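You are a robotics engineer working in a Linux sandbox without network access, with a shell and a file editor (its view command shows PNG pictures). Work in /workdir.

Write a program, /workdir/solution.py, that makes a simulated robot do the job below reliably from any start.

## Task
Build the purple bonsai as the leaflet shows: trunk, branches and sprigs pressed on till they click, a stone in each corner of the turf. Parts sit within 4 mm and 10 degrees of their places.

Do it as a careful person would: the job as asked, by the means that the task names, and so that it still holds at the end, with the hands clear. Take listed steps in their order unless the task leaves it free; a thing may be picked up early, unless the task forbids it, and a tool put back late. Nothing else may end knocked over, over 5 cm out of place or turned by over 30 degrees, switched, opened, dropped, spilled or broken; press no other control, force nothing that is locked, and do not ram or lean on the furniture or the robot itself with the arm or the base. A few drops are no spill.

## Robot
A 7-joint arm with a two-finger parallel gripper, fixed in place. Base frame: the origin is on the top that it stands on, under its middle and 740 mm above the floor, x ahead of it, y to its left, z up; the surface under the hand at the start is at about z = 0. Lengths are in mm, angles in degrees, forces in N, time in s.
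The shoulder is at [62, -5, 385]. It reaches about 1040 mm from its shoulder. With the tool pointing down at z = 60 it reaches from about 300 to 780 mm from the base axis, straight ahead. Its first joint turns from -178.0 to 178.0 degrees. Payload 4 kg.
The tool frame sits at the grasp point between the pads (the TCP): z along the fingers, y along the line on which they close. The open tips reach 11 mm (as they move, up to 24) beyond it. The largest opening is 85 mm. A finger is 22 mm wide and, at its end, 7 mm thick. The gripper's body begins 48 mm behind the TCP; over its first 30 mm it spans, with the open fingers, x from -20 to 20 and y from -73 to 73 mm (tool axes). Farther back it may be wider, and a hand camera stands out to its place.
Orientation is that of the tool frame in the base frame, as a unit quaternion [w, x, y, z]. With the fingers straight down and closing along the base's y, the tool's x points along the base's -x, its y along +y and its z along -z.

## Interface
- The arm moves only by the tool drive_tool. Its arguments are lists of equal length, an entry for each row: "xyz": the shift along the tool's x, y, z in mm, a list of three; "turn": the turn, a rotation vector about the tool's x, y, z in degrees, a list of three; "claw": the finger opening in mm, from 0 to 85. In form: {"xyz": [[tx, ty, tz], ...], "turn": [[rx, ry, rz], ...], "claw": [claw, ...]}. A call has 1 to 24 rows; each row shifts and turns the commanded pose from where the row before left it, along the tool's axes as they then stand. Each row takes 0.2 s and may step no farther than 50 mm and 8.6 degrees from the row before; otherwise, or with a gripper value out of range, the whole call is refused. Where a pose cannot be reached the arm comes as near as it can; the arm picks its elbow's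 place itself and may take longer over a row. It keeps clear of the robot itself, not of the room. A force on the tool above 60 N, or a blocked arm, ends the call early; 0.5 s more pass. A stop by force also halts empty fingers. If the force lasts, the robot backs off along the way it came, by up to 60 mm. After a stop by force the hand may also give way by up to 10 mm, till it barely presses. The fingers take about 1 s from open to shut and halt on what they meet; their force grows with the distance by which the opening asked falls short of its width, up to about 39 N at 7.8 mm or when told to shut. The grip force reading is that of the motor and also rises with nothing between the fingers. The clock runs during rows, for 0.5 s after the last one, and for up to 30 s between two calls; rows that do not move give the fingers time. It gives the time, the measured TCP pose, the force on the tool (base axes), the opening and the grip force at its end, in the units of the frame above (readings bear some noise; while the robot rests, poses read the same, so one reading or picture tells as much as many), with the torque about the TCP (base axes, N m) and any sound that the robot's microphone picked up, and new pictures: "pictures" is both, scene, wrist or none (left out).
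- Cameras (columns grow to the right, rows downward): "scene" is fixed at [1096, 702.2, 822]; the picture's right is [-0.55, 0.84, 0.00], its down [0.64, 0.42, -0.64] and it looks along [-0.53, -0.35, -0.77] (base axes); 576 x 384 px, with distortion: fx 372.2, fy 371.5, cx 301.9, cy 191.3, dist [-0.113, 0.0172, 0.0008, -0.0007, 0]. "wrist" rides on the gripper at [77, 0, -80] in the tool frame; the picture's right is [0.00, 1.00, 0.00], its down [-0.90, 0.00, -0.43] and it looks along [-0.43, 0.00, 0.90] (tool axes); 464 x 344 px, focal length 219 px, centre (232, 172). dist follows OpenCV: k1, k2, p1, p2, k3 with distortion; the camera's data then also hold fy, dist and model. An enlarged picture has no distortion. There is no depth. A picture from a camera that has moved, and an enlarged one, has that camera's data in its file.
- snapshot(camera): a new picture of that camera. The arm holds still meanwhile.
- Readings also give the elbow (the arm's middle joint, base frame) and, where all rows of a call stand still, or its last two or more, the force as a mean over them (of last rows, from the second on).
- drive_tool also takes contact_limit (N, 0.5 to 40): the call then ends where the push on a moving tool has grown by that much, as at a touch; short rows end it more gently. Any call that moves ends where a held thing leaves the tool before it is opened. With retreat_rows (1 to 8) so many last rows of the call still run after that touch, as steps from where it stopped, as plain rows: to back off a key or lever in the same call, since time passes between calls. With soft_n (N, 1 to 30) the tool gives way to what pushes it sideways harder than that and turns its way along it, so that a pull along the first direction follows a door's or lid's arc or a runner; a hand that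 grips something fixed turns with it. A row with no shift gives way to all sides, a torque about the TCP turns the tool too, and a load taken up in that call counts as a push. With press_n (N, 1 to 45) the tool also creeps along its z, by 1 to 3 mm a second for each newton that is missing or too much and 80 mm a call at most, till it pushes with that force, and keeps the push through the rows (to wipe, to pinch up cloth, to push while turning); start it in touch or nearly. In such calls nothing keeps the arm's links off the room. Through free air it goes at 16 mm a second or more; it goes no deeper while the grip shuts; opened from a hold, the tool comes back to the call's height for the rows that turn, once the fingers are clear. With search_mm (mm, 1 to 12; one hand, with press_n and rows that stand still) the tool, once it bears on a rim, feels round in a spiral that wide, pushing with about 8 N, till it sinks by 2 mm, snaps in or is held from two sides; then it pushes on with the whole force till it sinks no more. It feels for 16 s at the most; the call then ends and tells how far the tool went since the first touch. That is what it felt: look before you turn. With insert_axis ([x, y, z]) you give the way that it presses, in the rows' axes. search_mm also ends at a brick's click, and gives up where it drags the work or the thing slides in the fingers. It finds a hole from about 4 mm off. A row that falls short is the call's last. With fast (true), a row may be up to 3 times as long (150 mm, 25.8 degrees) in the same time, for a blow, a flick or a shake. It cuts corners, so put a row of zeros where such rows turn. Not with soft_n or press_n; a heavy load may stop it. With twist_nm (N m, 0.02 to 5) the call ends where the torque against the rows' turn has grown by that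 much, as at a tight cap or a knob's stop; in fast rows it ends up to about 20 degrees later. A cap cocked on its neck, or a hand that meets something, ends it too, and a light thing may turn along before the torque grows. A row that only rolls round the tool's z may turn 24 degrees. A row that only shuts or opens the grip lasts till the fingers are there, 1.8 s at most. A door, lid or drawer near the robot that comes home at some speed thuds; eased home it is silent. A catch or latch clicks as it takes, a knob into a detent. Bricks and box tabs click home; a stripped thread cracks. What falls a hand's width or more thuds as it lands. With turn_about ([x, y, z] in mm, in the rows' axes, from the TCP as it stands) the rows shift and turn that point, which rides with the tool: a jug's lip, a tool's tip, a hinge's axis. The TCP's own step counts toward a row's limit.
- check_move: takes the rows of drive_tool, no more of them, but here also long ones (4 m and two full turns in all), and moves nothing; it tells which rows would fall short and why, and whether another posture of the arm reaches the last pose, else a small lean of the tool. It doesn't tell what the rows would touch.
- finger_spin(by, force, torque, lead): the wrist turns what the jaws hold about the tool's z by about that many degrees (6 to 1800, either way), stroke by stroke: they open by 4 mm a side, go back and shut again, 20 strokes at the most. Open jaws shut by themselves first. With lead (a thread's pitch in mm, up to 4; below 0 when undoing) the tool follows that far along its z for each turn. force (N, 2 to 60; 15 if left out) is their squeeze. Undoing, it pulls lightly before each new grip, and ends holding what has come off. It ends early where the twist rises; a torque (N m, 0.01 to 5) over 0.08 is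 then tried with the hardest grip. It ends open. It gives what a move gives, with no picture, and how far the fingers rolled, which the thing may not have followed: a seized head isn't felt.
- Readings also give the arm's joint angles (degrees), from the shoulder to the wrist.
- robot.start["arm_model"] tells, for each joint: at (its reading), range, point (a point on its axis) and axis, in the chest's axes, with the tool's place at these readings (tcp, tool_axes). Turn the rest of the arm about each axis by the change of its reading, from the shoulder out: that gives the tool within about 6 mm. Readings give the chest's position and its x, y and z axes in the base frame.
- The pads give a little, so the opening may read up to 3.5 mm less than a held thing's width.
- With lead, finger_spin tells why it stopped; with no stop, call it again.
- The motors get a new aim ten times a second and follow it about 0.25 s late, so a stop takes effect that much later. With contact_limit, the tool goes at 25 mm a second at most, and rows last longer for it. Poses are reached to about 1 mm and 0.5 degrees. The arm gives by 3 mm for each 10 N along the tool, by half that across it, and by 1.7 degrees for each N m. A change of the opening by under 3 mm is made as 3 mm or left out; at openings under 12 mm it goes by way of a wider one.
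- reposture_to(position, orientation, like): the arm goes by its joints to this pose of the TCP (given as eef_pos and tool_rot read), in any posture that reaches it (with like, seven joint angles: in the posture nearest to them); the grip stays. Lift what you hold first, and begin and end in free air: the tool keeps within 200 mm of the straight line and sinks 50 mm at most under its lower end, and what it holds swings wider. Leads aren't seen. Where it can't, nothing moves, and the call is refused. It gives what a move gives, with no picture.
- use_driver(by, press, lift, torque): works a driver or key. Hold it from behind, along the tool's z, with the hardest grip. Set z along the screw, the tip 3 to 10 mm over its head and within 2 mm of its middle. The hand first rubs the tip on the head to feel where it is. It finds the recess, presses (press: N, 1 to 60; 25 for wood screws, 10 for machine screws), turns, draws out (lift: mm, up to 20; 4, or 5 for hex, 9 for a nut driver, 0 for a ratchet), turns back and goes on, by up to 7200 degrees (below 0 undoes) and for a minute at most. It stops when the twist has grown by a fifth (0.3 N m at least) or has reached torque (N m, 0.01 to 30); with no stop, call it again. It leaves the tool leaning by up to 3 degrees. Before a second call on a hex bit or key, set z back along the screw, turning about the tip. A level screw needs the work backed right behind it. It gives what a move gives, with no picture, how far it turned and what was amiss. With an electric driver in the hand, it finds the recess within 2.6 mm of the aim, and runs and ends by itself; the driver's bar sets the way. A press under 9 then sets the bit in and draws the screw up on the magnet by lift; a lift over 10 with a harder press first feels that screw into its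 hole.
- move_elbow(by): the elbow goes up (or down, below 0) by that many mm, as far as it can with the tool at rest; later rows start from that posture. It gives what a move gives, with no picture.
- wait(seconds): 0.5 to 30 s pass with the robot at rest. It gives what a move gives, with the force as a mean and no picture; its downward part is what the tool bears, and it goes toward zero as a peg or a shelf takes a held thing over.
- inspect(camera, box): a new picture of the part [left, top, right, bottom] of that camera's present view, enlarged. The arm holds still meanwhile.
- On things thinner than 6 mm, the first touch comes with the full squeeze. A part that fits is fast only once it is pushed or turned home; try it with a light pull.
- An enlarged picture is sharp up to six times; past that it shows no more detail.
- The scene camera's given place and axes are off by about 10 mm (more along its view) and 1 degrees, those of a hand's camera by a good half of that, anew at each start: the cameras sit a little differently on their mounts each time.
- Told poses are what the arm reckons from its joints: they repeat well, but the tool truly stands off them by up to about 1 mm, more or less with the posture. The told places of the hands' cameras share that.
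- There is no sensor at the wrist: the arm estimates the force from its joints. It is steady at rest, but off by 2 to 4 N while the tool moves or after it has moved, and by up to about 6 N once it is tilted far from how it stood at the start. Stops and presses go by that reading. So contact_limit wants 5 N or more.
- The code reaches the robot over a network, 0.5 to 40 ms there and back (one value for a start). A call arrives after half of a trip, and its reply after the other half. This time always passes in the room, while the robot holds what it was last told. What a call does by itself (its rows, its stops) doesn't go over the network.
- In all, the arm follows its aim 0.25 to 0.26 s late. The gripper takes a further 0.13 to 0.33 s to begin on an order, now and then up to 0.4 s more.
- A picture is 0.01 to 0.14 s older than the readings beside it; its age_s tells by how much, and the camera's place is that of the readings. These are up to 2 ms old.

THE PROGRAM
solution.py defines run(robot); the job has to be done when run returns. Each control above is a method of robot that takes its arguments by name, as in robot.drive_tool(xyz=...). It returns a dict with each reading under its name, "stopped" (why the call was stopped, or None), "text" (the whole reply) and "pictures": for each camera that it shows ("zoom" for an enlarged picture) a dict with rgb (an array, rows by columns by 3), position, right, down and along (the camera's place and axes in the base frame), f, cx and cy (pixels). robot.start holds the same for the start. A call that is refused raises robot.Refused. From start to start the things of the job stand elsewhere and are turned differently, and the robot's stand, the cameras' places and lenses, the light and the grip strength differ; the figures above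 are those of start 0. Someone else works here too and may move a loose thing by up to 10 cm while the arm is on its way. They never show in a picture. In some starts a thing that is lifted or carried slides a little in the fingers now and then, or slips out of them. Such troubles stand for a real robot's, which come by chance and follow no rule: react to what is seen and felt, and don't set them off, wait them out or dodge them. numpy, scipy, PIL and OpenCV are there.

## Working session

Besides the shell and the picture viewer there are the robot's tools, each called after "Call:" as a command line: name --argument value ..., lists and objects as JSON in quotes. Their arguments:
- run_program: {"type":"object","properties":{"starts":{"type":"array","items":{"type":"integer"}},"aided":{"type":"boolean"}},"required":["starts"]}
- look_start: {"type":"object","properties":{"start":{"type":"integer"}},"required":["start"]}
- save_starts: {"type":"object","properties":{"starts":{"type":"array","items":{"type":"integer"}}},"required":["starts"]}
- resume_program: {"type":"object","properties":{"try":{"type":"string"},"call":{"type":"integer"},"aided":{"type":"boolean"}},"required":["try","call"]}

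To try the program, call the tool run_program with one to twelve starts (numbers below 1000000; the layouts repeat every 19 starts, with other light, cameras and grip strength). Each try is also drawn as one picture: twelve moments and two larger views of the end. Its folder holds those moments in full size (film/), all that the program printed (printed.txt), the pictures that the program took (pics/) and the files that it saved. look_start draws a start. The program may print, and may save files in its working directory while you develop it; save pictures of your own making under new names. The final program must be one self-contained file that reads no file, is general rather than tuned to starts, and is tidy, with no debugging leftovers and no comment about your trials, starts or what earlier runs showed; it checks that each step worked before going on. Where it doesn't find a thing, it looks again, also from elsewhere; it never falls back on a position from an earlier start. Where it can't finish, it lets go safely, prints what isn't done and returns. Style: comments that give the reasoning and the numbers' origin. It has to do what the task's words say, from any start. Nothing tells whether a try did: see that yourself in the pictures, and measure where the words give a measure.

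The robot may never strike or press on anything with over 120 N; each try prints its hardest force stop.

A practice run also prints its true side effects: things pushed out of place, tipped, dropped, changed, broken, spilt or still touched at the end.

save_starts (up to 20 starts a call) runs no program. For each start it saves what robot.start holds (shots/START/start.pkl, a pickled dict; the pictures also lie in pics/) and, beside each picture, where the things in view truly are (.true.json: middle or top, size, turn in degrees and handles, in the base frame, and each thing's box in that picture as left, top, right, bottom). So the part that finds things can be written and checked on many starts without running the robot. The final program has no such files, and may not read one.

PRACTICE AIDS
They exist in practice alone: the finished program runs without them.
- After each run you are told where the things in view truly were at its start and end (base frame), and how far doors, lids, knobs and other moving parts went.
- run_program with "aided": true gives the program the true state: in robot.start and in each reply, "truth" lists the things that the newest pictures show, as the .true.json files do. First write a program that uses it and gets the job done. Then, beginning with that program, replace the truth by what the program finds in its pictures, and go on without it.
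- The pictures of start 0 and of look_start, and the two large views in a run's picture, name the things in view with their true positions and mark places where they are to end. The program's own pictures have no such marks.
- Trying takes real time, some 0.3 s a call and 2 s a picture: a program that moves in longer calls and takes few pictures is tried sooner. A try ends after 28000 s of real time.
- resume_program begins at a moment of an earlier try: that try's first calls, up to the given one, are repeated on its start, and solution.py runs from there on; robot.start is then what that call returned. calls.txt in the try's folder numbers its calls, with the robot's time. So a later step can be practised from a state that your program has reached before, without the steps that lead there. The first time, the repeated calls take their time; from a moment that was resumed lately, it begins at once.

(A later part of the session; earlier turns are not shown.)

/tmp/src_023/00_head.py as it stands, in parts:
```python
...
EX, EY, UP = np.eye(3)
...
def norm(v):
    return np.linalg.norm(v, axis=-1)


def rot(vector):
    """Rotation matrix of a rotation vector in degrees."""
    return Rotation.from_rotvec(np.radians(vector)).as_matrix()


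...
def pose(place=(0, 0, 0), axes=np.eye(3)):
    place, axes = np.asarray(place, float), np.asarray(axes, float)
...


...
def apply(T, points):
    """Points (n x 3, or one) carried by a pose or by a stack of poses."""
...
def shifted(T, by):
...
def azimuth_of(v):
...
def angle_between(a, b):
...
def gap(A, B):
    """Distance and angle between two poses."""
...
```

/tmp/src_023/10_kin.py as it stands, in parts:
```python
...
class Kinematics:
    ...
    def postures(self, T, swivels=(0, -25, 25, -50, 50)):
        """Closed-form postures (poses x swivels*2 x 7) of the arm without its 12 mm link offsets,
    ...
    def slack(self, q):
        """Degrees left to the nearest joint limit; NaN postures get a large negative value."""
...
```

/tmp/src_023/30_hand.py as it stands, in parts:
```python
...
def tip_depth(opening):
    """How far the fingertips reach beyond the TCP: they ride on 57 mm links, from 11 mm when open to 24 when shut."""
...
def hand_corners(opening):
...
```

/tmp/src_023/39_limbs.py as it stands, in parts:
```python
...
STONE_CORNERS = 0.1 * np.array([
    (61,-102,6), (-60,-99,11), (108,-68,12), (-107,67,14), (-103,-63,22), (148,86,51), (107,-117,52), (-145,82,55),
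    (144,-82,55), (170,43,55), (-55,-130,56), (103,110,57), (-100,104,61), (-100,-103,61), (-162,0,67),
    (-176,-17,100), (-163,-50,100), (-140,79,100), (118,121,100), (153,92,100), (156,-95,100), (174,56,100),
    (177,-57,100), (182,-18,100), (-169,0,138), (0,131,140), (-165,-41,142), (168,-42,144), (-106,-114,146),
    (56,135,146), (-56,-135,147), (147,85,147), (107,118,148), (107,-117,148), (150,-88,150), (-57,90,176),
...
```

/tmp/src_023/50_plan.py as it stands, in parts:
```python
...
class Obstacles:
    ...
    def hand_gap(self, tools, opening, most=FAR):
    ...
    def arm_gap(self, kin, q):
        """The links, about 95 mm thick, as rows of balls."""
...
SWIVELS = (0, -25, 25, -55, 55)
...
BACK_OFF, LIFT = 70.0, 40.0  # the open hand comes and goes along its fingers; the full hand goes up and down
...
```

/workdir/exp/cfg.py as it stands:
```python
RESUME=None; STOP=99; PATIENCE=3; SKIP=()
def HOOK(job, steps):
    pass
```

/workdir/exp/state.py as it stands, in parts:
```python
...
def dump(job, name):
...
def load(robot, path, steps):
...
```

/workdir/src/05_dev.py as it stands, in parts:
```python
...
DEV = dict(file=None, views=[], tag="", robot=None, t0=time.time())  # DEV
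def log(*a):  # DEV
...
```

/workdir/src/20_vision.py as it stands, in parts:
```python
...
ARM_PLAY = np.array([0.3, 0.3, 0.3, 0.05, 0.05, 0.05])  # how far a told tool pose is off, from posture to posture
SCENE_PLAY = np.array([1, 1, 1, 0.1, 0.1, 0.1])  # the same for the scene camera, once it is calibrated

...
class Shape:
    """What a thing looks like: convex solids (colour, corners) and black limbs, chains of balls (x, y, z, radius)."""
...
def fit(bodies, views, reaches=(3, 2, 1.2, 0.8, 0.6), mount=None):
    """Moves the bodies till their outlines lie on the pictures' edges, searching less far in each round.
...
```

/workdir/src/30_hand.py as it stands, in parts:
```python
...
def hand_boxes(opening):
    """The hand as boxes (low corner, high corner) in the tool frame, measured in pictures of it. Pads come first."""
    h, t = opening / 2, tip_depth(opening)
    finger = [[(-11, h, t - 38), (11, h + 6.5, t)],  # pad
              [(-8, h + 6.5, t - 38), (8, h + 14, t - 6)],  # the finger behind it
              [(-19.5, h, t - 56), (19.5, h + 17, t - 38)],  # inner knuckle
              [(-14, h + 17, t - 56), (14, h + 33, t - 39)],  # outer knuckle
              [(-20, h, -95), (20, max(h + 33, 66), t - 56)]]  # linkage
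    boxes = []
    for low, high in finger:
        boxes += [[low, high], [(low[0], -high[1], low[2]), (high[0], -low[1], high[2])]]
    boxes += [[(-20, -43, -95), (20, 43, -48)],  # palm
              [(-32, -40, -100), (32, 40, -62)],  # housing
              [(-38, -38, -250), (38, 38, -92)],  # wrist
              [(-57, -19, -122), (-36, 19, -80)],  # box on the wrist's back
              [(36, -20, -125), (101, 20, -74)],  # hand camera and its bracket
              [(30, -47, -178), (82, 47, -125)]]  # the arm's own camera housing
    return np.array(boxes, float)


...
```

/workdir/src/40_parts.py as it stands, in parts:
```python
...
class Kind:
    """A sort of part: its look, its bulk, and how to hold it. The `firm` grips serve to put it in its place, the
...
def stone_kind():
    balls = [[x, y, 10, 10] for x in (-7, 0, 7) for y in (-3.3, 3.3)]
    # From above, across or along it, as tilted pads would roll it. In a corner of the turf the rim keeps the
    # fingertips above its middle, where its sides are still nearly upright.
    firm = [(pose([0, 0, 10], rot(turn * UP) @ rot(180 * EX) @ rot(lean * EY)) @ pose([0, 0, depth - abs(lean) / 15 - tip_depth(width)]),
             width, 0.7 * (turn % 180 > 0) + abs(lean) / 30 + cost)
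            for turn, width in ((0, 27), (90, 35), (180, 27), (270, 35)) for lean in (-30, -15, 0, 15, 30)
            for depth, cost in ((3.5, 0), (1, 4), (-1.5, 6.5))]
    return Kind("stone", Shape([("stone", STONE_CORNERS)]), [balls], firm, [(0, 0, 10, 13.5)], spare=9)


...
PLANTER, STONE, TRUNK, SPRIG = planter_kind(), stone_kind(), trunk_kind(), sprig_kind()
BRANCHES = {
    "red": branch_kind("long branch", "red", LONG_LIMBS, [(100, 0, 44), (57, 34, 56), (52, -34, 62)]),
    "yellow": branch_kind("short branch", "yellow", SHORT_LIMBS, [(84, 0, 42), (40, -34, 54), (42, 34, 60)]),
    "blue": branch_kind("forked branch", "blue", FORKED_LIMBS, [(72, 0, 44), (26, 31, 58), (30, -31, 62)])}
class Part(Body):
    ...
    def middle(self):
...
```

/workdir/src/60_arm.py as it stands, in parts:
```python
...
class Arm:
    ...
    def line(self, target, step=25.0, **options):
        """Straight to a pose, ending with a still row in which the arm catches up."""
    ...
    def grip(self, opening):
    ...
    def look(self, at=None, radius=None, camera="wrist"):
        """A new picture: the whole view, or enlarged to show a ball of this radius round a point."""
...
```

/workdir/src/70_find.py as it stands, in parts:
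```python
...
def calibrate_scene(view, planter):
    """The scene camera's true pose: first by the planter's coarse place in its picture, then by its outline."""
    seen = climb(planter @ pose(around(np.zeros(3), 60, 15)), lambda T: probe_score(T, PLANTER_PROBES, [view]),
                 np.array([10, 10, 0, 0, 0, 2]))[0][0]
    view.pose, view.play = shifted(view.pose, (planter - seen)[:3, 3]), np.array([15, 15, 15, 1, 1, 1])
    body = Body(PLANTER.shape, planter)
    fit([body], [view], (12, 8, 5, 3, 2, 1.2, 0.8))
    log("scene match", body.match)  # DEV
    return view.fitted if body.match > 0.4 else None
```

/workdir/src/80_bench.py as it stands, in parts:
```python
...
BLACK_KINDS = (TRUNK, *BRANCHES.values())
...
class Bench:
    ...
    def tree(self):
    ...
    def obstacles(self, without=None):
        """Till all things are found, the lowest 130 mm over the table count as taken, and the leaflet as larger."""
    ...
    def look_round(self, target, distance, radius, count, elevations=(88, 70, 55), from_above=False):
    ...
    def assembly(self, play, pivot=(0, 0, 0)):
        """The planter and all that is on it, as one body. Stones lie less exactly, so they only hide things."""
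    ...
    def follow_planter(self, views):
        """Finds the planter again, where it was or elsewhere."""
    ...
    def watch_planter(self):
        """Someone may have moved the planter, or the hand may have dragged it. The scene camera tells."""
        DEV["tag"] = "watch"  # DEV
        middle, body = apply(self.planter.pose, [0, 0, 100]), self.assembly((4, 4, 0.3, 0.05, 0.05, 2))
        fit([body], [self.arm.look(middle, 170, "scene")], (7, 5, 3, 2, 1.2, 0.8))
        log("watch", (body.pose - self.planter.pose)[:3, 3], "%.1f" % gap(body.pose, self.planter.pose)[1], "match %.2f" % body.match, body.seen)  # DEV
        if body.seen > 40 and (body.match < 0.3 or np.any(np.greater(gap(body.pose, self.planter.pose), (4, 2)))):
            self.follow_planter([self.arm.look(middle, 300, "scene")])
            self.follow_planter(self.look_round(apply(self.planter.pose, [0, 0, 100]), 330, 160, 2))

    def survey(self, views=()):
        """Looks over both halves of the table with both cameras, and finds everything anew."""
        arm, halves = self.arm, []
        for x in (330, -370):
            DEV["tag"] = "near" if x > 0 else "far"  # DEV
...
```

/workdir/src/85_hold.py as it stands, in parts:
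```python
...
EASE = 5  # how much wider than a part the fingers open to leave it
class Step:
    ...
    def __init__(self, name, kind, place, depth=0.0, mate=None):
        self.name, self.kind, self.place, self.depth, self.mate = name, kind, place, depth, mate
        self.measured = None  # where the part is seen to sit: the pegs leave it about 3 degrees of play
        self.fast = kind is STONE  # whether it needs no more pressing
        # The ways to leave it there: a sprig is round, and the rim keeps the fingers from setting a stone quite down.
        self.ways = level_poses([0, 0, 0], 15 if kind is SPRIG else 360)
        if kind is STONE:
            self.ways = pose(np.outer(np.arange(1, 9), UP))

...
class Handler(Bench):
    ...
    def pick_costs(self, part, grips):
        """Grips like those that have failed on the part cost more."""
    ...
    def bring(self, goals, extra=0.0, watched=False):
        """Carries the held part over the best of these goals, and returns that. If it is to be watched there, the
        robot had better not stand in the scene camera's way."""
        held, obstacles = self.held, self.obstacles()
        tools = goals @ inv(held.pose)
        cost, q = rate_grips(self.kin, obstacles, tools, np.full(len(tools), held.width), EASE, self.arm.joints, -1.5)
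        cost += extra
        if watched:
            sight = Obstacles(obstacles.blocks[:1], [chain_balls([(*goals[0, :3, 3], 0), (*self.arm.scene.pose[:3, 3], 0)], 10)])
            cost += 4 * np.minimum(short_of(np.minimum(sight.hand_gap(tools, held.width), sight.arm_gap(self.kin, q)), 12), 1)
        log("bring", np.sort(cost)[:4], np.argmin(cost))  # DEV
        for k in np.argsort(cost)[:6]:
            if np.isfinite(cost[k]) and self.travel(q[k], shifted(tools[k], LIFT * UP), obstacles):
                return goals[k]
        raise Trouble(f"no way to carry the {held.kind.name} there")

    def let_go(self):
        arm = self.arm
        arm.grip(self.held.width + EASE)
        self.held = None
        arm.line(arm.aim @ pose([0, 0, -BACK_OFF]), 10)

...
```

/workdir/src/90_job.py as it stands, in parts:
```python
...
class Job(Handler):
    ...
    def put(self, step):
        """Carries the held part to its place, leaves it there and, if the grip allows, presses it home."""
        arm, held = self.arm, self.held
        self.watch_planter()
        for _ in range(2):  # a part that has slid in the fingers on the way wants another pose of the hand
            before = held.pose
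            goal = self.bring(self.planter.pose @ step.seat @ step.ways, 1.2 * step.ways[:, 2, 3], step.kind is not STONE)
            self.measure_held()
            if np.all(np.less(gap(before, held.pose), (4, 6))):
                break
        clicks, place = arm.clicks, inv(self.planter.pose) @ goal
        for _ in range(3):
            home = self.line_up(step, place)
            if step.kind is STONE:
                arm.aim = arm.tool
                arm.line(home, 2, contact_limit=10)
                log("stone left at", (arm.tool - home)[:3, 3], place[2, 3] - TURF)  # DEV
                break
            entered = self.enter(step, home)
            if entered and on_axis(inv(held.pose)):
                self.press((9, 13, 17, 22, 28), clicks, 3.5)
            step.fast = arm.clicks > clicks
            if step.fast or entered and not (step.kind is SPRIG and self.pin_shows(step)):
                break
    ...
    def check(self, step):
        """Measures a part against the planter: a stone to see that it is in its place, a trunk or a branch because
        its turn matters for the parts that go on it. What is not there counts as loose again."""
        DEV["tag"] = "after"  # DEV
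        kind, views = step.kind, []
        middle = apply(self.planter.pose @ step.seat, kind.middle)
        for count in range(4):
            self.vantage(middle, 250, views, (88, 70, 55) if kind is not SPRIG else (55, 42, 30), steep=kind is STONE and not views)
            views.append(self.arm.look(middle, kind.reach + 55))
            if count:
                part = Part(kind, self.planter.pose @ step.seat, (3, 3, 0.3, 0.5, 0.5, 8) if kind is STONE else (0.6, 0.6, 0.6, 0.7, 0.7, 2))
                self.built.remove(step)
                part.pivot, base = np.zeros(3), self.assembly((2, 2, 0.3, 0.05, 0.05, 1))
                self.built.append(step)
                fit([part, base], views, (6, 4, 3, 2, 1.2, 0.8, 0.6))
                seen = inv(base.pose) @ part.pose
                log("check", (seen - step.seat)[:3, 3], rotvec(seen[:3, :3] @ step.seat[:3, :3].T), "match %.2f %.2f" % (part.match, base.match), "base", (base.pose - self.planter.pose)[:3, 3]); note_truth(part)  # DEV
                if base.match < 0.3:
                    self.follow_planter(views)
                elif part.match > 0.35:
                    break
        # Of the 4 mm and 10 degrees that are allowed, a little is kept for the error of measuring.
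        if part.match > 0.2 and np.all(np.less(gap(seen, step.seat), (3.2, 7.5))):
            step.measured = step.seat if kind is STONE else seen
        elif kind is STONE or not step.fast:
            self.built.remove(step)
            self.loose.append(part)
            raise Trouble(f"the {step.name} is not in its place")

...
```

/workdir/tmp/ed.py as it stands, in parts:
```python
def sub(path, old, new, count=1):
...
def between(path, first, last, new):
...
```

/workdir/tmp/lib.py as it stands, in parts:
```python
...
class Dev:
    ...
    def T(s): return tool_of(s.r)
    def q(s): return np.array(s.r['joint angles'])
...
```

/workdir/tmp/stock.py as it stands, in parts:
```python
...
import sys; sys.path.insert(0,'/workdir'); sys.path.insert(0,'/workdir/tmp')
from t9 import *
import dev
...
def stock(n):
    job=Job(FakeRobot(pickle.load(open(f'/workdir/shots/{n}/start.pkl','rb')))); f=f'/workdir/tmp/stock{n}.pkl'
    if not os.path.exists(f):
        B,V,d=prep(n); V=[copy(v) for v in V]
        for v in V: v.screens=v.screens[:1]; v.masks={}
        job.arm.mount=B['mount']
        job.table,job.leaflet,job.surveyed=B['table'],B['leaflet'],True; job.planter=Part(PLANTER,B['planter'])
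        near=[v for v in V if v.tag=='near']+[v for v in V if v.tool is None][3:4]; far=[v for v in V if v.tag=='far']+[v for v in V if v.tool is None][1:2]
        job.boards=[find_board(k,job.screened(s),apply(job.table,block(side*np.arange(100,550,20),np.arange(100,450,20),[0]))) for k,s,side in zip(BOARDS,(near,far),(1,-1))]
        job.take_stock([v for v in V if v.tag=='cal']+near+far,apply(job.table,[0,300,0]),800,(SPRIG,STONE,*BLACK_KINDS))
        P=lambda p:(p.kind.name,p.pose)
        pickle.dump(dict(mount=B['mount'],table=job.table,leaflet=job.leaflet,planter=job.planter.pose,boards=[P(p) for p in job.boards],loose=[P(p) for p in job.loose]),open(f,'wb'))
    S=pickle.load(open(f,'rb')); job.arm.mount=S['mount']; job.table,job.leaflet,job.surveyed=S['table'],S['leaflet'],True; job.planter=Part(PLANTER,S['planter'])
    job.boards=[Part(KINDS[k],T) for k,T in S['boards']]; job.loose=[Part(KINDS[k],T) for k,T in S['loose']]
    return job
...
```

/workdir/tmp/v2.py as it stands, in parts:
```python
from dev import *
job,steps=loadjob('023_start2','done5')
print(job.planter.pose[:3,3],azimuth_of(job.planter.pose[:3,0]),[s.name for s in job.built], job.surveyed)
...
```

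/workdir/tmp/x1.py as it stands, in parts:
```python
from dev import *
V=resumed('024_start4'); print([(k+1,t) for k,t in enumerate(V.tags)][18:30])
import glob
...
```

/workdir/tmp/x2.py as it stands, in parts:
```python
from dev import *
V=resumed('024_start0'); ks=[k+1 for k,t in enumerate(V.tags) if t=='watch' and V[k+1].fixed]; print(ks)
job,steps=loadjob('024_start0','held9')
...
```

View /workdir/tmp/a.png

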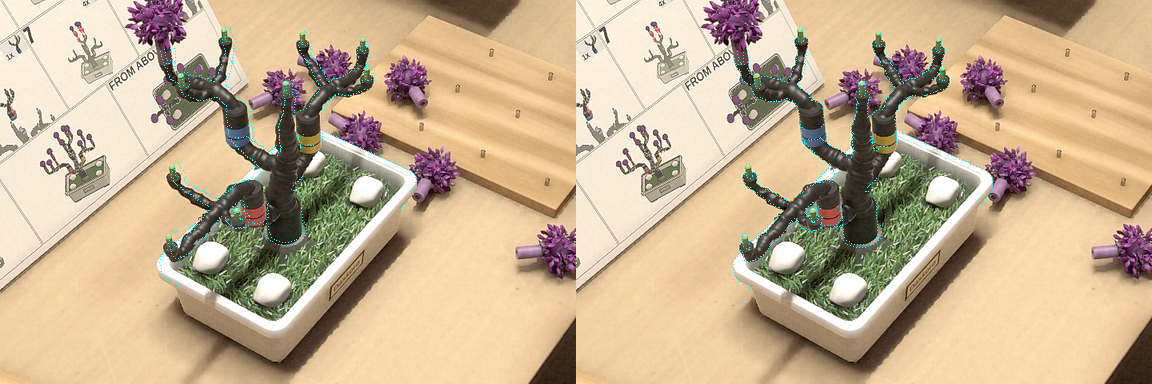

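```bash
cd /workdir && cat tmp/ed.py
cat > tmp/e1.py <<'E'
from ed import *
sub('30','[(-8, h + 6.5, t - 38), (8, h + 14, t - 6)]','[(-8, h + 6.5, t - 38), (8, h + 12.7, t - 8)]')
between('40','    # From above, across or along it','    return Kind("stone"','''    # From above, as tilted pads would roll it. Across, it is widest 14 mm up, so the fingertips may stay above its
    # middle and clear the rim in a corner of the turf. Along, it is widest in the middle and squirts out of such a grip.
    firm = [(pose([0, 0, 10], rot(turn * UP) @ rot(180 * EX) @ rot(lean * EY)) @ pose([0, 0, depth - abs(lean) / 15 - tip_depth(width)]),
             width, cost + abs(lean) / 30)
            for turns, width, depth, cost in (((0, 180), 27, 2, 0), ((0, 180), 27, -1, 4), ((90, 270), 35, 3.5, 1))
            for turn in turns for lean in (-30, -15, 0, 15, 30)]
    return Kind("stone", Shape([("stone", STONE_CORNERS)]), [balls], firm, [(0, 0, 10, 13.5)], spare=9)
''')
sub('85','''        # The ways to leave it there: a sprig is round, and the rim keeps the fingers from setting a stone quite down.''','''        # The ways to leave it there: a sprig is round, and the rim may keep the fingers from setting a stone quite down.''')
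sub('85','pose(np.outer(np.arange(1, 9), UP))','pose(np.outer(np.arange(9), UP))')
sub('85','sight.arm_gap(self.kin, q))','sight.arm_gap(self.kin, np.nan_to_num(q)))')
sub('85','''        arm.grip(self.held.width + EASE)''','''        arm.grip((self.held.width if self.held.kind is SPRIG else arm.opening) + EASE)''')
sub('85','np.full(len(tools), held.width), EASE, self.arm.joints, -1.5)','np.full(len(tools), held.width), EASE, self.arm.joints, -2)')
sub('90','1.2 * step.ways[:, 2, 3]','2 * step.ways[:, 2, 3]')
sub('90','''                arm.line(home, 2, contact_limit=10)''','''                arm.line(shifted(home, -0.8 * UP), 2, contact_limit=10)  # let go in the air, it spins''')
sub('90','(3.2, 7.5)','(3.2, 6.5)')
between('80','        middle, body = apply(self.planter.pose, [0, 0, 100])','            self.follow_planter(self.look_round(','''        middle, body = apply(self.planter.pose, [0, 0, 100]), self.assembly((4, 4, 0.3, 0.05, 0.05, 2))
        view = self.arm.look(middle, 170, "scene")
        fit([body], [view], (7, 5, 3, 2, 1.2, 0.8))
        log("watch", (body.pose - self.planter.pose)[:3, 3], "%.1f" % gap(body.pose, self.planter.pose)[1], "match %.2f" % body.match, body.seen)  # DEV
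        if body.seen > 40 and (body.match < 0.3 or np.any(np.greater(gap(body.pose, self.planter.pose), (4, 2)))):
            self.follow_planter([self.arm.look(middle, 300, "scene")])
            self.follow_planter(self.look_round(apply(self.planter.pose, [0, 0, 100]), 330, 160, 2))
            body, view.play = self.assembly(None), SCENE_DOUBT  # the tree shows that camera's own error better than the rim did
            fit([body], [view], (8, 5, 3, 2, 1.2, 0.8))
            self.arm.scene.pose = view.fitted if body.match > 0.45 else view.pose
''')
sub('70','np.array([15, 15, 15, 1, 1, 1])','SCENE_DOUBT')
sub('20','''SCENE_PLAY = np''','''SCENE_DOUBT = np.array([15, 15, 15, 1, 1, 1])  # the scene camera's mounting error
SCENE_PLAY = np''')
sub('20','# the same for the scene camera, once it is calibrated','# what is left of it after calibrating')
E
cd tmp && python e1.py && cd .. && ./prep.py - - && sed -n '/def watch_planter/,/def survey/p' src/80_bench.py && python tmp/t16.py 0 3 2>&1 | tail -5
```

```text
def sub(path, old, new, count=1):
    path=[p for p in __import__('glob').glob('/workdir/src/'+path+'*')][0] if path[0].isdigit() else path
    s=open(path).read(); assert s.count(old)>=1, (path, old); assert count==0 or s.count(old)==1,(path,'twice',old); open(path,'w').write(s.replace(old,new))
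def between(path, first, last, new):
    path=[p for p in __import__('glob').glob('/workdir/src/'+path+'*')][0] if path[0].isdigit() else path
    s=open(path).read(); a=s.index(first); b=s.index(last,a) if last else len(s); open(path,'w').write(s[:a]+new+s[b:])
2405 solution.py
    def watch_planter(self):
        """Someone may have moved the planter, or the hand may have dragged it. The scene camera tells."""
        DEV["tag"] = "watch"  # DEV
        middle, body = apply(self.planter.pose, [0, 0, 100]), self.assembly((4, 4, 0.3, 0.05, 0.05, 2))
        view = self.arm.look(middle, 170, "scene")
        fit([body], [view], (7, 5, 3, 2, 1.2, 0.8))
        log("watch", (body.pose - self.planter.pose)[:3, 3], "%.1f" % gap(body.pose, self.planter.pose)[1], "match %.2f" % body.match, body.seen)  # DEV
        if body.seen > 40 and (body.match < 0.3 or np.any(np.greater(gap(body.pose, self.planter.pose), (4, 2)))):
            self.follow_planter([self.arm.look(middle, 300, "scene")])
            self.follow_planter(self.look_round(apply(self.planter.pose, [0, 0, 100]), 330, 160, 2))
            body, view.play = self.assembly(None), SCENE_DOUBT  # the tree shows that camera's own error better than the rim did
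            fit([body], [view], (8, 5, 3, 2, 1.2, 0.8))
            self.arm.scene.pose = view.fitted if body.match > 0.45 else view.pose
            self.follow_planter(self.look_round(apply(self.planter.pose, [0, 0, 100]), 330, 160, 2))

    def survey(self, views=()):
0 st2 st2 st2 st2 tr4 lo[6:R6] sh2 fo[104:R6] sp1 sp2 sp2 sp2 sp3 sp4 sp[104:R28] sp4 sp[96:R7] sp[21:R7]
3 st2 st2 st2 st3 tr[10:Rinf] lo[0:Rinf][774, -424, 51] sh[108:R5] fo[33:R6] sp2 sp2 sp2 sp2 sp3 sp3 sp3 sp3 sp3 sp5
```

```bash
cd /workdir && sed -n 1,210p src/72_find_parts.py
```

```text
def pallor_step(view, inner, outer, full):
    """How much paler the outer points look than the inner ones, from -1 to 1."""
    seen = (view.probe("open", inner) > 0.99) & (view.probe("open", outer) > 0.99)
    return np.clip((view.probe("pallor", outer) - view.probe("pallor", inner)) / full, -1, 1) * seen


def find_board(kind, views, places):
    """A board is told from the table by its slightly warmer colour. Its stripes mimic edges, so the steel pegs decide."""
    a, b = kind.core[-1, :2]
    ticks = np.linspace(-0.9, 0.9, 10)
    edge = np.vstack([block((-a, a), b * ticks, [BOARD_TOP]), block(a * ticks, (-b, b), [BOARD_TOP])])
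    outward = np.where(np.abs(edge) >= [a, b, 99], np.sign(edge), 0)
    pegs = np.array(kind.pins)

    def steps(T, inner, outer, full):
        inner, outer = apply(T, inner), apply(T, outer)
        return np.array([pallor_step(view, inner, outer, full) * (np.abs(view.probe("pallor", outer) - 0.62) < 0.3)
                         * (view.probe("pallor", inner) > 0.3) * (view.probe("lilac", inner) < 0) for view in views])

    def rate(T, widths, peg_weight):
        score = np.mean([steps(T, edge - w * outward, edge + w * outward, 0.06).mean((0, 2)) for w in widths], 0)
        if peg_weight:
            spots = np.minimum(*(np.abs(steps(T, pegs, pegs + side * EY, 0.12)) for side in (-14, 14)))
            score += peg_weight * spots.mean((0, 2))
        return score

    poses = level_poses(places, 10)
    poses = climb(poses[poses[:, 1, 0] >= 0], lambda T: rate(T, (8, 18, 35), 0), np.array([10, 10, 0, 0, 0, 4]), seeds=40, rounds=4, tries=30)[0]
    turns = axis_turns(UP, np.add.outer((0, 180), np.arange(-6, 7, 2)).ravel())
    near = pose(block(np.arange(-40, 41, 4), np.arange(-8, 9, 4), [0])[:, None], turns).reshape(-1, 4, 4)
    poses = np.vstack([T @ near for T in distinct(poses, 3, 25, 7)])
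    poses, scores = climb(poses, lambda T: rate(T, (3, 8), 1), np.array([3, 3, 0, 0, 0, 1]), seeds=20, rounds=5, tries=30)
    log(kind.name, poses[0, :2, 3], "score %.2f" % scores[0])  # DEV
    return Part(kind, poses[0]) if scores[0] > 0.2 else None


def pick_peaks(points, votes, views, radius, need):
    """The points that most views vote for (views x points). Each one that is taken explains the votes along its rays."""
    peaks = []
    while True:
        total = np.where((votes > 0.4).sum(0) >= need, votes.sum(0), -np.inf)
        if not len(total) or total.max() < 0.6 * need:
            return peaks
        peak = points[total.argmax()]
        peaks.append(peak)
        for row, view in zip(votes, views):
            behind = norm(np.cross(points - peak, unit(peak - view.pose[:3, 3]))) < radius
            row[behind] = np.minimum(row[behind], 0)
        votes[:, norm(points - peak) < 1.2 * radius] = -1


def facing(view, points, radius, count):
    """Round each point, a ring that faces the camera."""
    axes = frame_zy(points - view.pose[:3, 3], view.pose[:3, 1])
    return points[:, None] + ring([0, 0, 0], radius, count) @ np.swapaxes(axes, 1, 2)


def open_mean(view, values, points):
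    """The mean over those points that are not hidden; it fades if most of them are."""
    return values.sum(-1) / np.maximum(view.probe("open", points).sum(-1), 0.55 * points.shape[-2])


def crown_votes(view, points):
    inner, outer = np.concatenate([facing(view, points, 8, 4), facing(view, points, 18, 12)], 1), facing(view, points, 29, 12)
    return open_mean(view, view.probe("lilac", inner), inner) - 0.5 * np.maximum(view.probe("purple", outer), 0).mean(-1)


STEM_PROBES = np.vstack([ring([0, 0, z], 3, 4) for z in (3, 8, 13)])


def find_sprigs(views, places):
    """Crowns first (lying, propped up or standing), then the way each stem points."""
    points = (places[:, None] + np.outer((21, 32, 43), UP)).reshape(-1, 3)
    points = points[sum(view.probe("lilac", points) > 0 for view in views) >= min(2, len(views))]
    votes = np.array([crown_votes(view, points) for view in views]).reshape(len(views), -1)
    return [pose_sprig(views, crown, np.unique(places[norm((places - crown)[:, :2]) < 25, 2]))
            for crown in pick_peaks(points, votes, views, 27, min(2, len(views)))]


def pose_sprig(views, crown, levels):
    """Its crown is a drum, so it nearly always lies flat on one of these levels, or stands on either end."""

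    def rate(T):
        stem = apply(T, STEM_PROBES)
        score = -0.3 * np.maximum(2 + levels[0] - stem[..., 2].min(-1), 0) - 0.3 * np.maximum(16 + levels[0] - apply(T, CROWN)[:, 2], 0)
        for view in views:
            beyond = view.probe("stem", apply(T, ring([0, 0, -7], 3, 4))).mean(-1)
            in_sight = norm(np.cross(T[:, :3, 2], unit(crown - view.pose[:3, 3]))) > 0.7
            in_sight |= T[:, :3, 2] @ (crown - view.pose[:3, 3]) > 0
            shown = (view.probe("lilac", stem) + view.probe("stem", stem)).mean(-1) - 0.3 * beyond
            score += 2 * crown_votes(view, apply(T, CROWN)) + np.where(in_sight, shown, np.minimum(shown + 1, 1))
        return score / len(views)

    def best(stems, heights, play, handicap=0.0):
        """The probes only come near: a clear outline of the stem counts as well."""
        axes = frame_zy(stems, unit([0.31, 0.83, 0.47]))
        poses = np.vstack([pose(np.r_[crown[:2], z] - axes @ CROWN, axes) for z in heights])
        poses, scores = climb(poses, rate, np.array(play), CROWN, seeds=6, tries=40)
        sprig = Part(SPRIG, poses[0], np.maximum(0.6 * np.array(play), 0.3))
        fit([sprig], nearest, (4, 3, 2, 1.2, 0.8))
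        return scores[0] + sprig.match * min(sprig.seen / 20, 1) - handicap, sprig

    nearest = sorted((view for view in views if view.probe("open", crown[None])[0] > 0.5),
                     key=lambda view: norm(view.pose[:3, 3] - crown) / view.focal[0])[:4]
    azimuths = np.arange(0, 360, 10)
    ways = [best(heading(azimuths), levels + 21, [3, 3, 0, 0, 0, 10]), best([UP], levels + 43, [3, 3, 0, 0, 0, 0]),
            best([-UP], levels + 17, [3, 3, 0, 0, 0, 0]),
            best(np.vstack([heading(azimuths, e) for e in (-35, 0, 35)]), [crown[2]], [3, 3, 4, 10, 10, 10], 0.45)]
    DEV["sprig"] = [w[0] for w in ways]  # DEV
    return max(ways, key=lambda way: way[0])[1]


def stone_votes(view, points):
    inner, outer = facing(view, points, 6.5, 10), facing(view, points, 23, 10)
    return np.minimum(-open_mean(view, pallor_step(view, inner, outer, 0.1), outer), open_mean(view, view.probe("white", inner), inner))


def find_stones(views, places):
    points = places + 10 * UP
    points = points[sum(view.probe("white", points) > 0 for view in views) >= min(2, len(views))]
    votes = np.array([stone_votes(view, points) for view in views]).reshape(len(views), -1)
    return [pose_stone(views, middle - 10 * UP) for middle in pick_peaks(points, votes, views, 20, min(2, len(views)))]


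def pose_stone(views, foot):
    """The votes follow the lit side and may be 8 mm off. The steepest views show the cleanest outline."""
    views = [view for view in views if view.probe("open", foot[None] + 10 * UP)[0] > 0.5]
    views = sorted(views, key=lambda view: -unit(view.pose[:3, 3] - foot)[2])[:3]
    rough = Part(STONE, pose(foot), (8, 8, 0.1, 0.1, 0.1, 40))
    fit([rough], views, (12, 10, 8, 6, 5))
    stones = [Part(STONE, rough.pose @ T, (3, 3, 0.1, 0.3, 0.3, 25)) for T in level_poses([0, 0, 0], 45)]
    for stone in stones:
        fit([stone], views, (5, 4, 3, 2, 1.2, 0.8))
    return max(stones, key=lambda stone: stone.match)


@lru_cache(None)
def probes_of(kind):
    """Rows of colour, points, weight, and the leeway in mm that a collar's far side calls for."""
    black = np.vstack([limb[::2, :3] for limb in kind.shape.limbs] + [[0, 0, 16], [0, 0, 22]])
    return [("black", black, 2.0, 0), ("green", np.array(kind.pins) + 6 * UP, 0.35 * len(kind.pins), 2),
            *((colour, np.array([middle], float), 0.5, 12) for colour, middle in kind.collars.items())]


def black_score(kind, poses, views, leeway):
    """A collar that is not seen may just be hidden by the part itself, so that counts little against a pose."""
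    score = 0
    for colour, points, weight, more in probes_of(kind):
        points = apply(poses, points)
        for view in views:
            score += weight * np.maximum(view.probe(colour, points, leeway + more), -0.3 if colour in kind.collars else -1).mean(-1)
    return score / len(views)


def find_spots(views, colour, level, allowed):
    """Places where the views agree on a small patch of this colour; collars may show in one view only."""
    spots = [(view, view.blobs(colour)[0][:40]) for view in views]
    points = np.vstack([view.on_level(pixels, level + z) for view, pixels in spots for z in range(4, 110, 5)])
    points = points[allowed(points)]
    points = points[np.all([view.probe("black", points, 40) + view.probe("open", points) > -0.2 for view in views], 0)]
    votes = np.array([np.maximum(view.probe(colour, points, 8), -0.1) for view in views]).reshape(len(views), -1)
    return pick_peaks(points, votes, views, 12, min(2 if colour == "green" else 1, len(views)))[:14 if colour == "green" else 3]


ANY_TURN = Rotation.random(2000, random_state=0).as_matrix()


def black_candidates(kind, views, spots, level, allowed):
    """Hangs the part by its pins and collars on the spots of their colours, turned every way, and fits the best poses."""

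    def rate(T, leeway):
        lowest = (apply(T, kind.balls[::5, :3])[..., 2] - kind.balls[::5, 3]).min(-1) - level  # it lies there or on a board
        return black_score(kind, T, views, leeway) - 0.04 * np.maximum(np.abs(lowest - 7) - 7 - leeway / 2, 0)

    hooks = [("green", pin + 6 * UP) for pin in kind.pins] + list(kind.collars.items())
    poses = [pose(place - ANY_TURN @ hook, ANY_TURN) for colour, hook in hooks for place in spots[colour]]
    if not poses:
        return []
    poses = np.vstack(poses)
    lowest = apply(poses, np.array([[0, 0, 10], *kind.pins]))[..., 2].min(-1) - level
    poses = poses[(lowest > -8) & (lowest < 50) & allowed(apply(poses, kind.middle))]
    if not len(poses):
        return []
    poses = climb(poses, lambda T: rate(T, 20), np.array([4, 4, 4, 8, 8, 8]), kind.middle, seeds=100, rounds=4, tries=25)[0]
    poses = climb(poses, lambda T: rate(T, 5), np.array([3, 3, 3, 4, 4, 4]), kind.middle, seeds=40, rounds=6, tries=30)[0]
    parts = [Part(kind, T) for T in distinct(poses, 4, 15, 15)]
    for part in parts:
        fit([part], views, (5, 4, 3, 2, 1.2, 0.8))
        part.rank = part.match + 0.3 * rate(part.pose[None], 5)[0]
    log(kind.name, [(round(p.rank, 2), round(p.match, 2), p.middle.round()) for p in parts])  # DEV
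    return [part for part in parts if part.match > 0.33]


def find_black_parts(kinds, views, level, allowed):
    """The branches are much alike, so each place goes to the kind that fits it best."""
    spots = {colour: find_spots(views, colour, level, allowed) for colour in {"green"}.union(*(kind.collars for kind in kinds))}
    found = []
    for part in sorted((part for kind in kinds for part in black_candidates(kind, views, spots, level, allowed)), key=lambda p: -p.rank):
        if all(other.kind is not part.kind and not overlap(part, other) for other in found):
            found.append(part)
    return found


def overlap(a, b):
    return (cKDTree(a.balls[:, :3]).query(b.balls[:, :3])[0] < 7).mean() > 0.15


def hold_play(kind):
    """How far from where it was pinched a part is mostly found. A crown rolls, a stone's flat sides keep it level."""
    return np.array({SPRIG: [2, 0.8, 2, 3, 5, 3], STONE: [1, 0.8, 1, 1.5, 2, 5]}.get(kind, [1.2, 0.8, 1.2, 3, 5, 3]), float)
```

```bash
cd /workdir && python - <<'E'
import sys; sys.path.insert(0,'tmp')
from ed import *
sub('80','''else view.pose
            self.follow_planter(self.look_round(apply(self.planter.pose, [0, 0, 100]), 330, 160, 2))
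''','''else view.pose
''')
import pickle
for n,R in ((1,'024_start1'),(4,'024_start4'),(2,'023_start2'),(0,'024_start0'),(3,'023_start3')):
    pickle.dump(pickle.load(open(f'runs/{R}/bench.pkl','rb')),open(f'tmp/stock{n}.pkl','wb'))
E
sed -i 's/^from t9 import \*/from dev import */' tmp/stock.py; ls tmp/stock*.pkl; (timeout 550 python tmp/t16.py 1 2 3 4 6 & timeout 550 python tmp/t16.py 9 10 12 16 18; wait)
```

```text
tmp/stock0.pkl
tmp/stock1.pkl
tmp/stock10.pkl
tmp/stock12.pkl
tmp/stock16.pkl
tmp/stock18.pkl
tmp/stock2.pkl
tmp/stock3.pkl
tmp/stock4.pkl
tmp/stock6.pkl
tmp/stock9.pkl
1 st2 st2 st3 st3 tr[3:R11] lo[23:R5] sh[2:R6] fo[93:R5] sp2 sp2 sp2 sp2 sp2 sp2 sp5 sp2 sp[82:R4] sp[81:R6]
2 st2 st2 st2 st2 tr[12:R9] lo[0:Rinf][870, 255, 52] sh[0:Rinf][824, 357, 51] fo[112:R6] sp2 sp2 sp2 sp2 sp2 sp2 sp[84:R5] sp3 sp3 sp[54:R5]
3 st2 st2 st2 st4 tr[9:Rinf] lo[14:R29] sh[108:R5] fo[33:R7] sp2 sp2 sp2 sp2 sp2 sp2 sp3 sp2 sp3 sp[88:R4]
4 st2 st2 st2 st2 tr[18:R11] lo[2:R6] sh2 fo[84:R6] sp2 sp2 sp2 sp2 sp2 sp2 sp[90:R6] sp2 sp[86:R6] sp[35:R5]
6 st2 st2 st2 st3 tr6 lo[8:R5] sh[82:R6] fo[89:R4] sp2 sp2 sp2 sp2 sp2 sp3 sp[86:R5] sp4 sp[87:R5] sp[9:R7]
9 st2 st2 st2 st2 tr[28:R11] lo[0:Rinf][883, 159, 50] sh[85:R6] fo[89:R3] sp2 sp2 sp2 sp2 sp2 sp7 sp[99:R5] sp[117:R6] sp[74:R6] sp[3:R8]
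10 st2 st2 st2 st3 tr[83:R29] lo[116:R4] sh[88:R5] fo[76:R7] sp2 sp2 sp2 sp3 sp3 sp4 sp[106:R6] sp7 sp[17:R7] sp[3:R33]
12 st2 st2 st2 st2 tr[3:R31] lo[11:R6] sh[16:R9] fo[94:R6] sp2 sp2 sp2 sp2 sp2 sp3 sp[83:R6] sp3 sp3 sp[81:R4]
16 st2 st2 st3 st3 tr4 lo[6:R7] sh[33:R8] fo2 sp2 sp2 sp2 sp2 sp2 sp3 sp[82:R7] sp4 sp[27:R7] sp[33:R8]
18 st2 st2 st2 st2 tr[82:R9] lo[0:Rinf][460, 749, 50] sh[104:R6] fo[80:R6] sp2 sp3 sp3 sp4 sp4 sp6 sp6 sp[82:R6] sp[42:R7] sp[92:R6]
```

```bash
cd /workdir && cat > tmp/x3.py <<'E'
import sys; sys.path.insert(0,'/workdir/tmp')
from stock import *
import matplotlib; matplotlib.use('Agg')
E
cat > tmp/x3.py <<'E'
import sys; sys.path.insert(0,'/workdir/tmp')
from stock import *
for n,name in ((2,'long'),(2,'short'),(9,'long'),(18,'long'),(4,'long')):
    job=stock(n); p=[p for p in job.loose if p.kind.name.startswith(name)][0]
    job.loose=[q for q in job.loose if q.kind is not TRUNK and q.kind is not STONE and not (name=='short' and q.kind.name.startswith('long'))]
    g=p.kind.grips; T=p.pose@g['tool']; ob=job.obstacles(p)
    sl=job.kin.slack(job.kin.postures(T,SWIVELS)).max(1); reach=sl>3
    T2=T@pose([0,0,-BACK_OFF]); r2=job.kin.slack(job.kin.postures(shifted(T,LIFT*UP),SWIVELS)).max(1)>3
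    hg=np.array([ob.hand_gap(T[k:k+1],g['width'][k]+12,8)[0] for k in range(len(T))])
    c=job.pick_costs(p,g)[0]
    print(n,name,p.pose[:3,3].round(),'az',azimuth_of(p.pose[:3,0]).round(),'radial',azimuth_of(p.pose[:3,3]-job.kin.shoulder).round(),'dist',norm(p.pose[:3,3]-job.kin.shoulder).round(),'N',len(T),'reach',reach.sum(),(reach&r2).sum(),'clear',(hg>1.2).sum(),'both',(reach&r2&(hg>1.2)).sum(),'final',np.isfinite(c).sum())
    for k in np.nonzero(reach&r2)[0][:14]: print('    turn %4.0f lean %3.0f hg %.1f cost %.1f low %.1f'%(azimuth_of(g['tool'][k,:3,2]),angle_between(g['tool'][k,:3,2],-UP),hg[k],c[k],apply(T[k],hand_corners(33))[:,2].min()))
    print('   others',[(q.kind.name[:5],q.middle.round().tolist()) for q in job.loose if q.kind in BLACK_KINDS])
g=BRANCHES['red'].grips
import collections
C=collections.Counter((int(round(angle_between(t[:3,2],-UP))),int(round(azimuth_of(t[:3,2])))) for t in g['tool'])
for l in range(0,121,15): print(l,sorted(a for (ll,a),c in C.items() if ll==l))
E
python tmp/x3.py
```

```text
2 long [821. 245.  15.] az 11.0 radial 18.0 dist 881.0 N 313 reach 182 182 clear 47 both 29 final 0
    turn    0 lean 105 hg -100.7 cost inf low -100.7
    turn   15 lean 105 hg -100.9 cost inf low -100.9
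    turn   30 lean 105 hg -101.4 cost inf low -101.4
    turn   45 lean 105 hg -102.2 cost inf low -102.2
    turn  -30 lean 105 hg -101.8 cost inf low -101.8
    turn  -15 lean 105 hg -101.1 cost inf low -101.1
    turn    0 lean 105 hg -98.7 cost inf low -98.7
    turn   15 lean 105 hg -98.8 cost inf low -98.8
    turn   30 lean 105 hg -99.3 cost inf low -99.3
    turn   45 lean 105 hg -100.1 cost inf low -100.1
    turn  -30 lean 105 hg -99.6 cost inf low -99.6
    turn  -15 lean 105 hg -99.0 cost inf low -99.0
    turn    0 lean  90 hg -67.3 cost inf low -67.3
    turn   15 lean  90 hg -67.4 cost inf low -67.4
   others [('forke', [847.0, 128.0, 33.0]), ('long ', [870.0, 255.0, 52.0]), ('short', [824.0, 357.0, 51.0])]
2 short [864. 366.  15.] az -168.0 radial 24.0 dist 957.0 N 286 reach 0 0 clear 68 both 0 final 0
   others [('forke', [847.0, 128.0, 33.0]), ('short', [824.0, 357.0, 51.0])]
9 long [836. 170.  14.] az -12.0 radial 12.0 dist 877.0 N 313 reach 166 166 clear 56 both 33 final 0
    turn    0 lean 105 hg -103.0 cost inf low -103.0
    turn   15 lean 105 hg -103.5 cost inf low -103.5
    turn   30 lean 105 hg -104.2 cost inf low -104.2
    turn   45 lean 105 hg -105.1 cost inf low -105.1
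    turn   60 lean 105 hg -106.1 cost inf low -106.1
    turn  -15 lean 105 hg -102.8 cost inf low -102.8
    turn    0 lean 105 hg -100.9 cost inf low -100.9
    turn   15 lean 105 hg -101.4 cost inf low -101.4
    turn   30 lean 105 hg -102.1 cost inf low -102.1
    turn   45 lean 105 hg -103.0 cost inf low -103.0
    turn  -15 lean 105 hg -100.6 cost inf low -100.6
    turn    0 lean  90 hg -69.5 cost inf low -69.5
    turn   15 lean  90 hg -69.9 cost inf low -69.9
    turn   30 lean  90 hg -70.5 cost inf low -70.5
   others [('short', [878.0, 311.0, 33.0]), ('long ', [883.0, 159.0, 50.0]), ('forke', [732.0, 32.0, 25.0])]
18 long [419. 721.  14.] az 35.0 radial 64.0 dist 887.0 N 313 reach 146 146 clear 57 both 24 final 0
    turn    0 lean 105 hg -103.3 cost inf low -103.3
    turn   15 lean 105 hg -103.1 cost inf low -103.1
    turn   30 lean 105 hg -103.4 cost inf low -103.4
    turn   45 lean 105 hg -104.0 cost inf low -104.0
    turn   60 lean 105 hg -104.7 cost inf low -104.7
    turn    0 lean 105 hg -101.1 cost inf low -101.1
    turn   15 lean 105 hg -101.0 cost inf low -101.0
    turn   30 lean 105 hg -101.3 cost inf low -101.3
    turn   45 lean 105 hg -101.8 cost inf low -101.8
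    turn    0 lean  90 hg -69.7 cost inf low -69.7
    turn   15 lean  90 hg -69.5 cost inf low -69.5
    turn   30 lean  90 hg -69.8 cost inf low -69.8
    turn   45 lean  90 hg -70.2 cost inf low -70.2
    turn   60 lean  90 hg -70.8 cost inf low -70.8
   others [('long ', [460.0, 749.0, 50.0]), ('forke', [423.0, 612.0, 32.0]), ('short', [386.0, 876.0, 32.0])]
4 long [808. 268.  14.] az -9.0 radial 20.0 dist 876.0 N 313 reach 156 156 clear 22 both 2 final 2
    turn    0 lean 105 hg -102.4 cost inf low -102.4
    turn   15 lean 105 hg -102.5 cost inf low -102.5
    turn   30 lean 105 hg -103.0 cost inf low -103.0
    turn   45 lean 105 hg -103.6 cost inf low -103.6
    turn   60 lean 105 hg -104.4 cost inf low -104.4
    turn    0 lean 105 hg -100.3 cost inf low -100.3
    turn   15 lean 105 hg -100.4 cost inf low -100.4
    turn   30 lean 105 hg -100.8 cost inf low -100.8
    turn   45 lean 105 hg -101.4 cost inf low -101.4
    turn    0 lean  90 hg -68.8 cost inf low -68.8
    turn   15 lean  90 hg -68.9 cost inf low -68.9
    turn   30 lean  90 hg -69.3 cost inf low -69.3
    turn   45 lean  90 hg -69.8 cost inf low -69.8
    turn   60 lean  90 hg -70.5 cost inf low -70.5
   others [('short', [751.0, 314.0, 41.0]), ('forke', [747.0, 167.0, 33.0]), ('long ', [856.0, 259.0, 51.0])]
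0 [0]
15 [-45, -30, -15, 0, 15, 30, 45, 180]
30 [-45, -30, -15, 0, 15, 30, 45]
45 [-60, -45, -30, -15, 0, 15, 30, 45, 60]
60 [-45, -30, -15, 0, 15, 30, 45, 60]
75 [-45, -30, -15, 0, 15, 30, 45, 60]
90 [-60, -45, -30, -15, 0, 15, 30, 45, 60]
105 [-120, -75, -60, -45, -30, -15, 0, 15, 30, 45, 60, 75, 150]
120 [-165, -150, -135, -120, -90, -75, -60, -45, -30, -15, 0, 15, 30, 45, 60, 75, 120, 135, 150, 165, 180]
```

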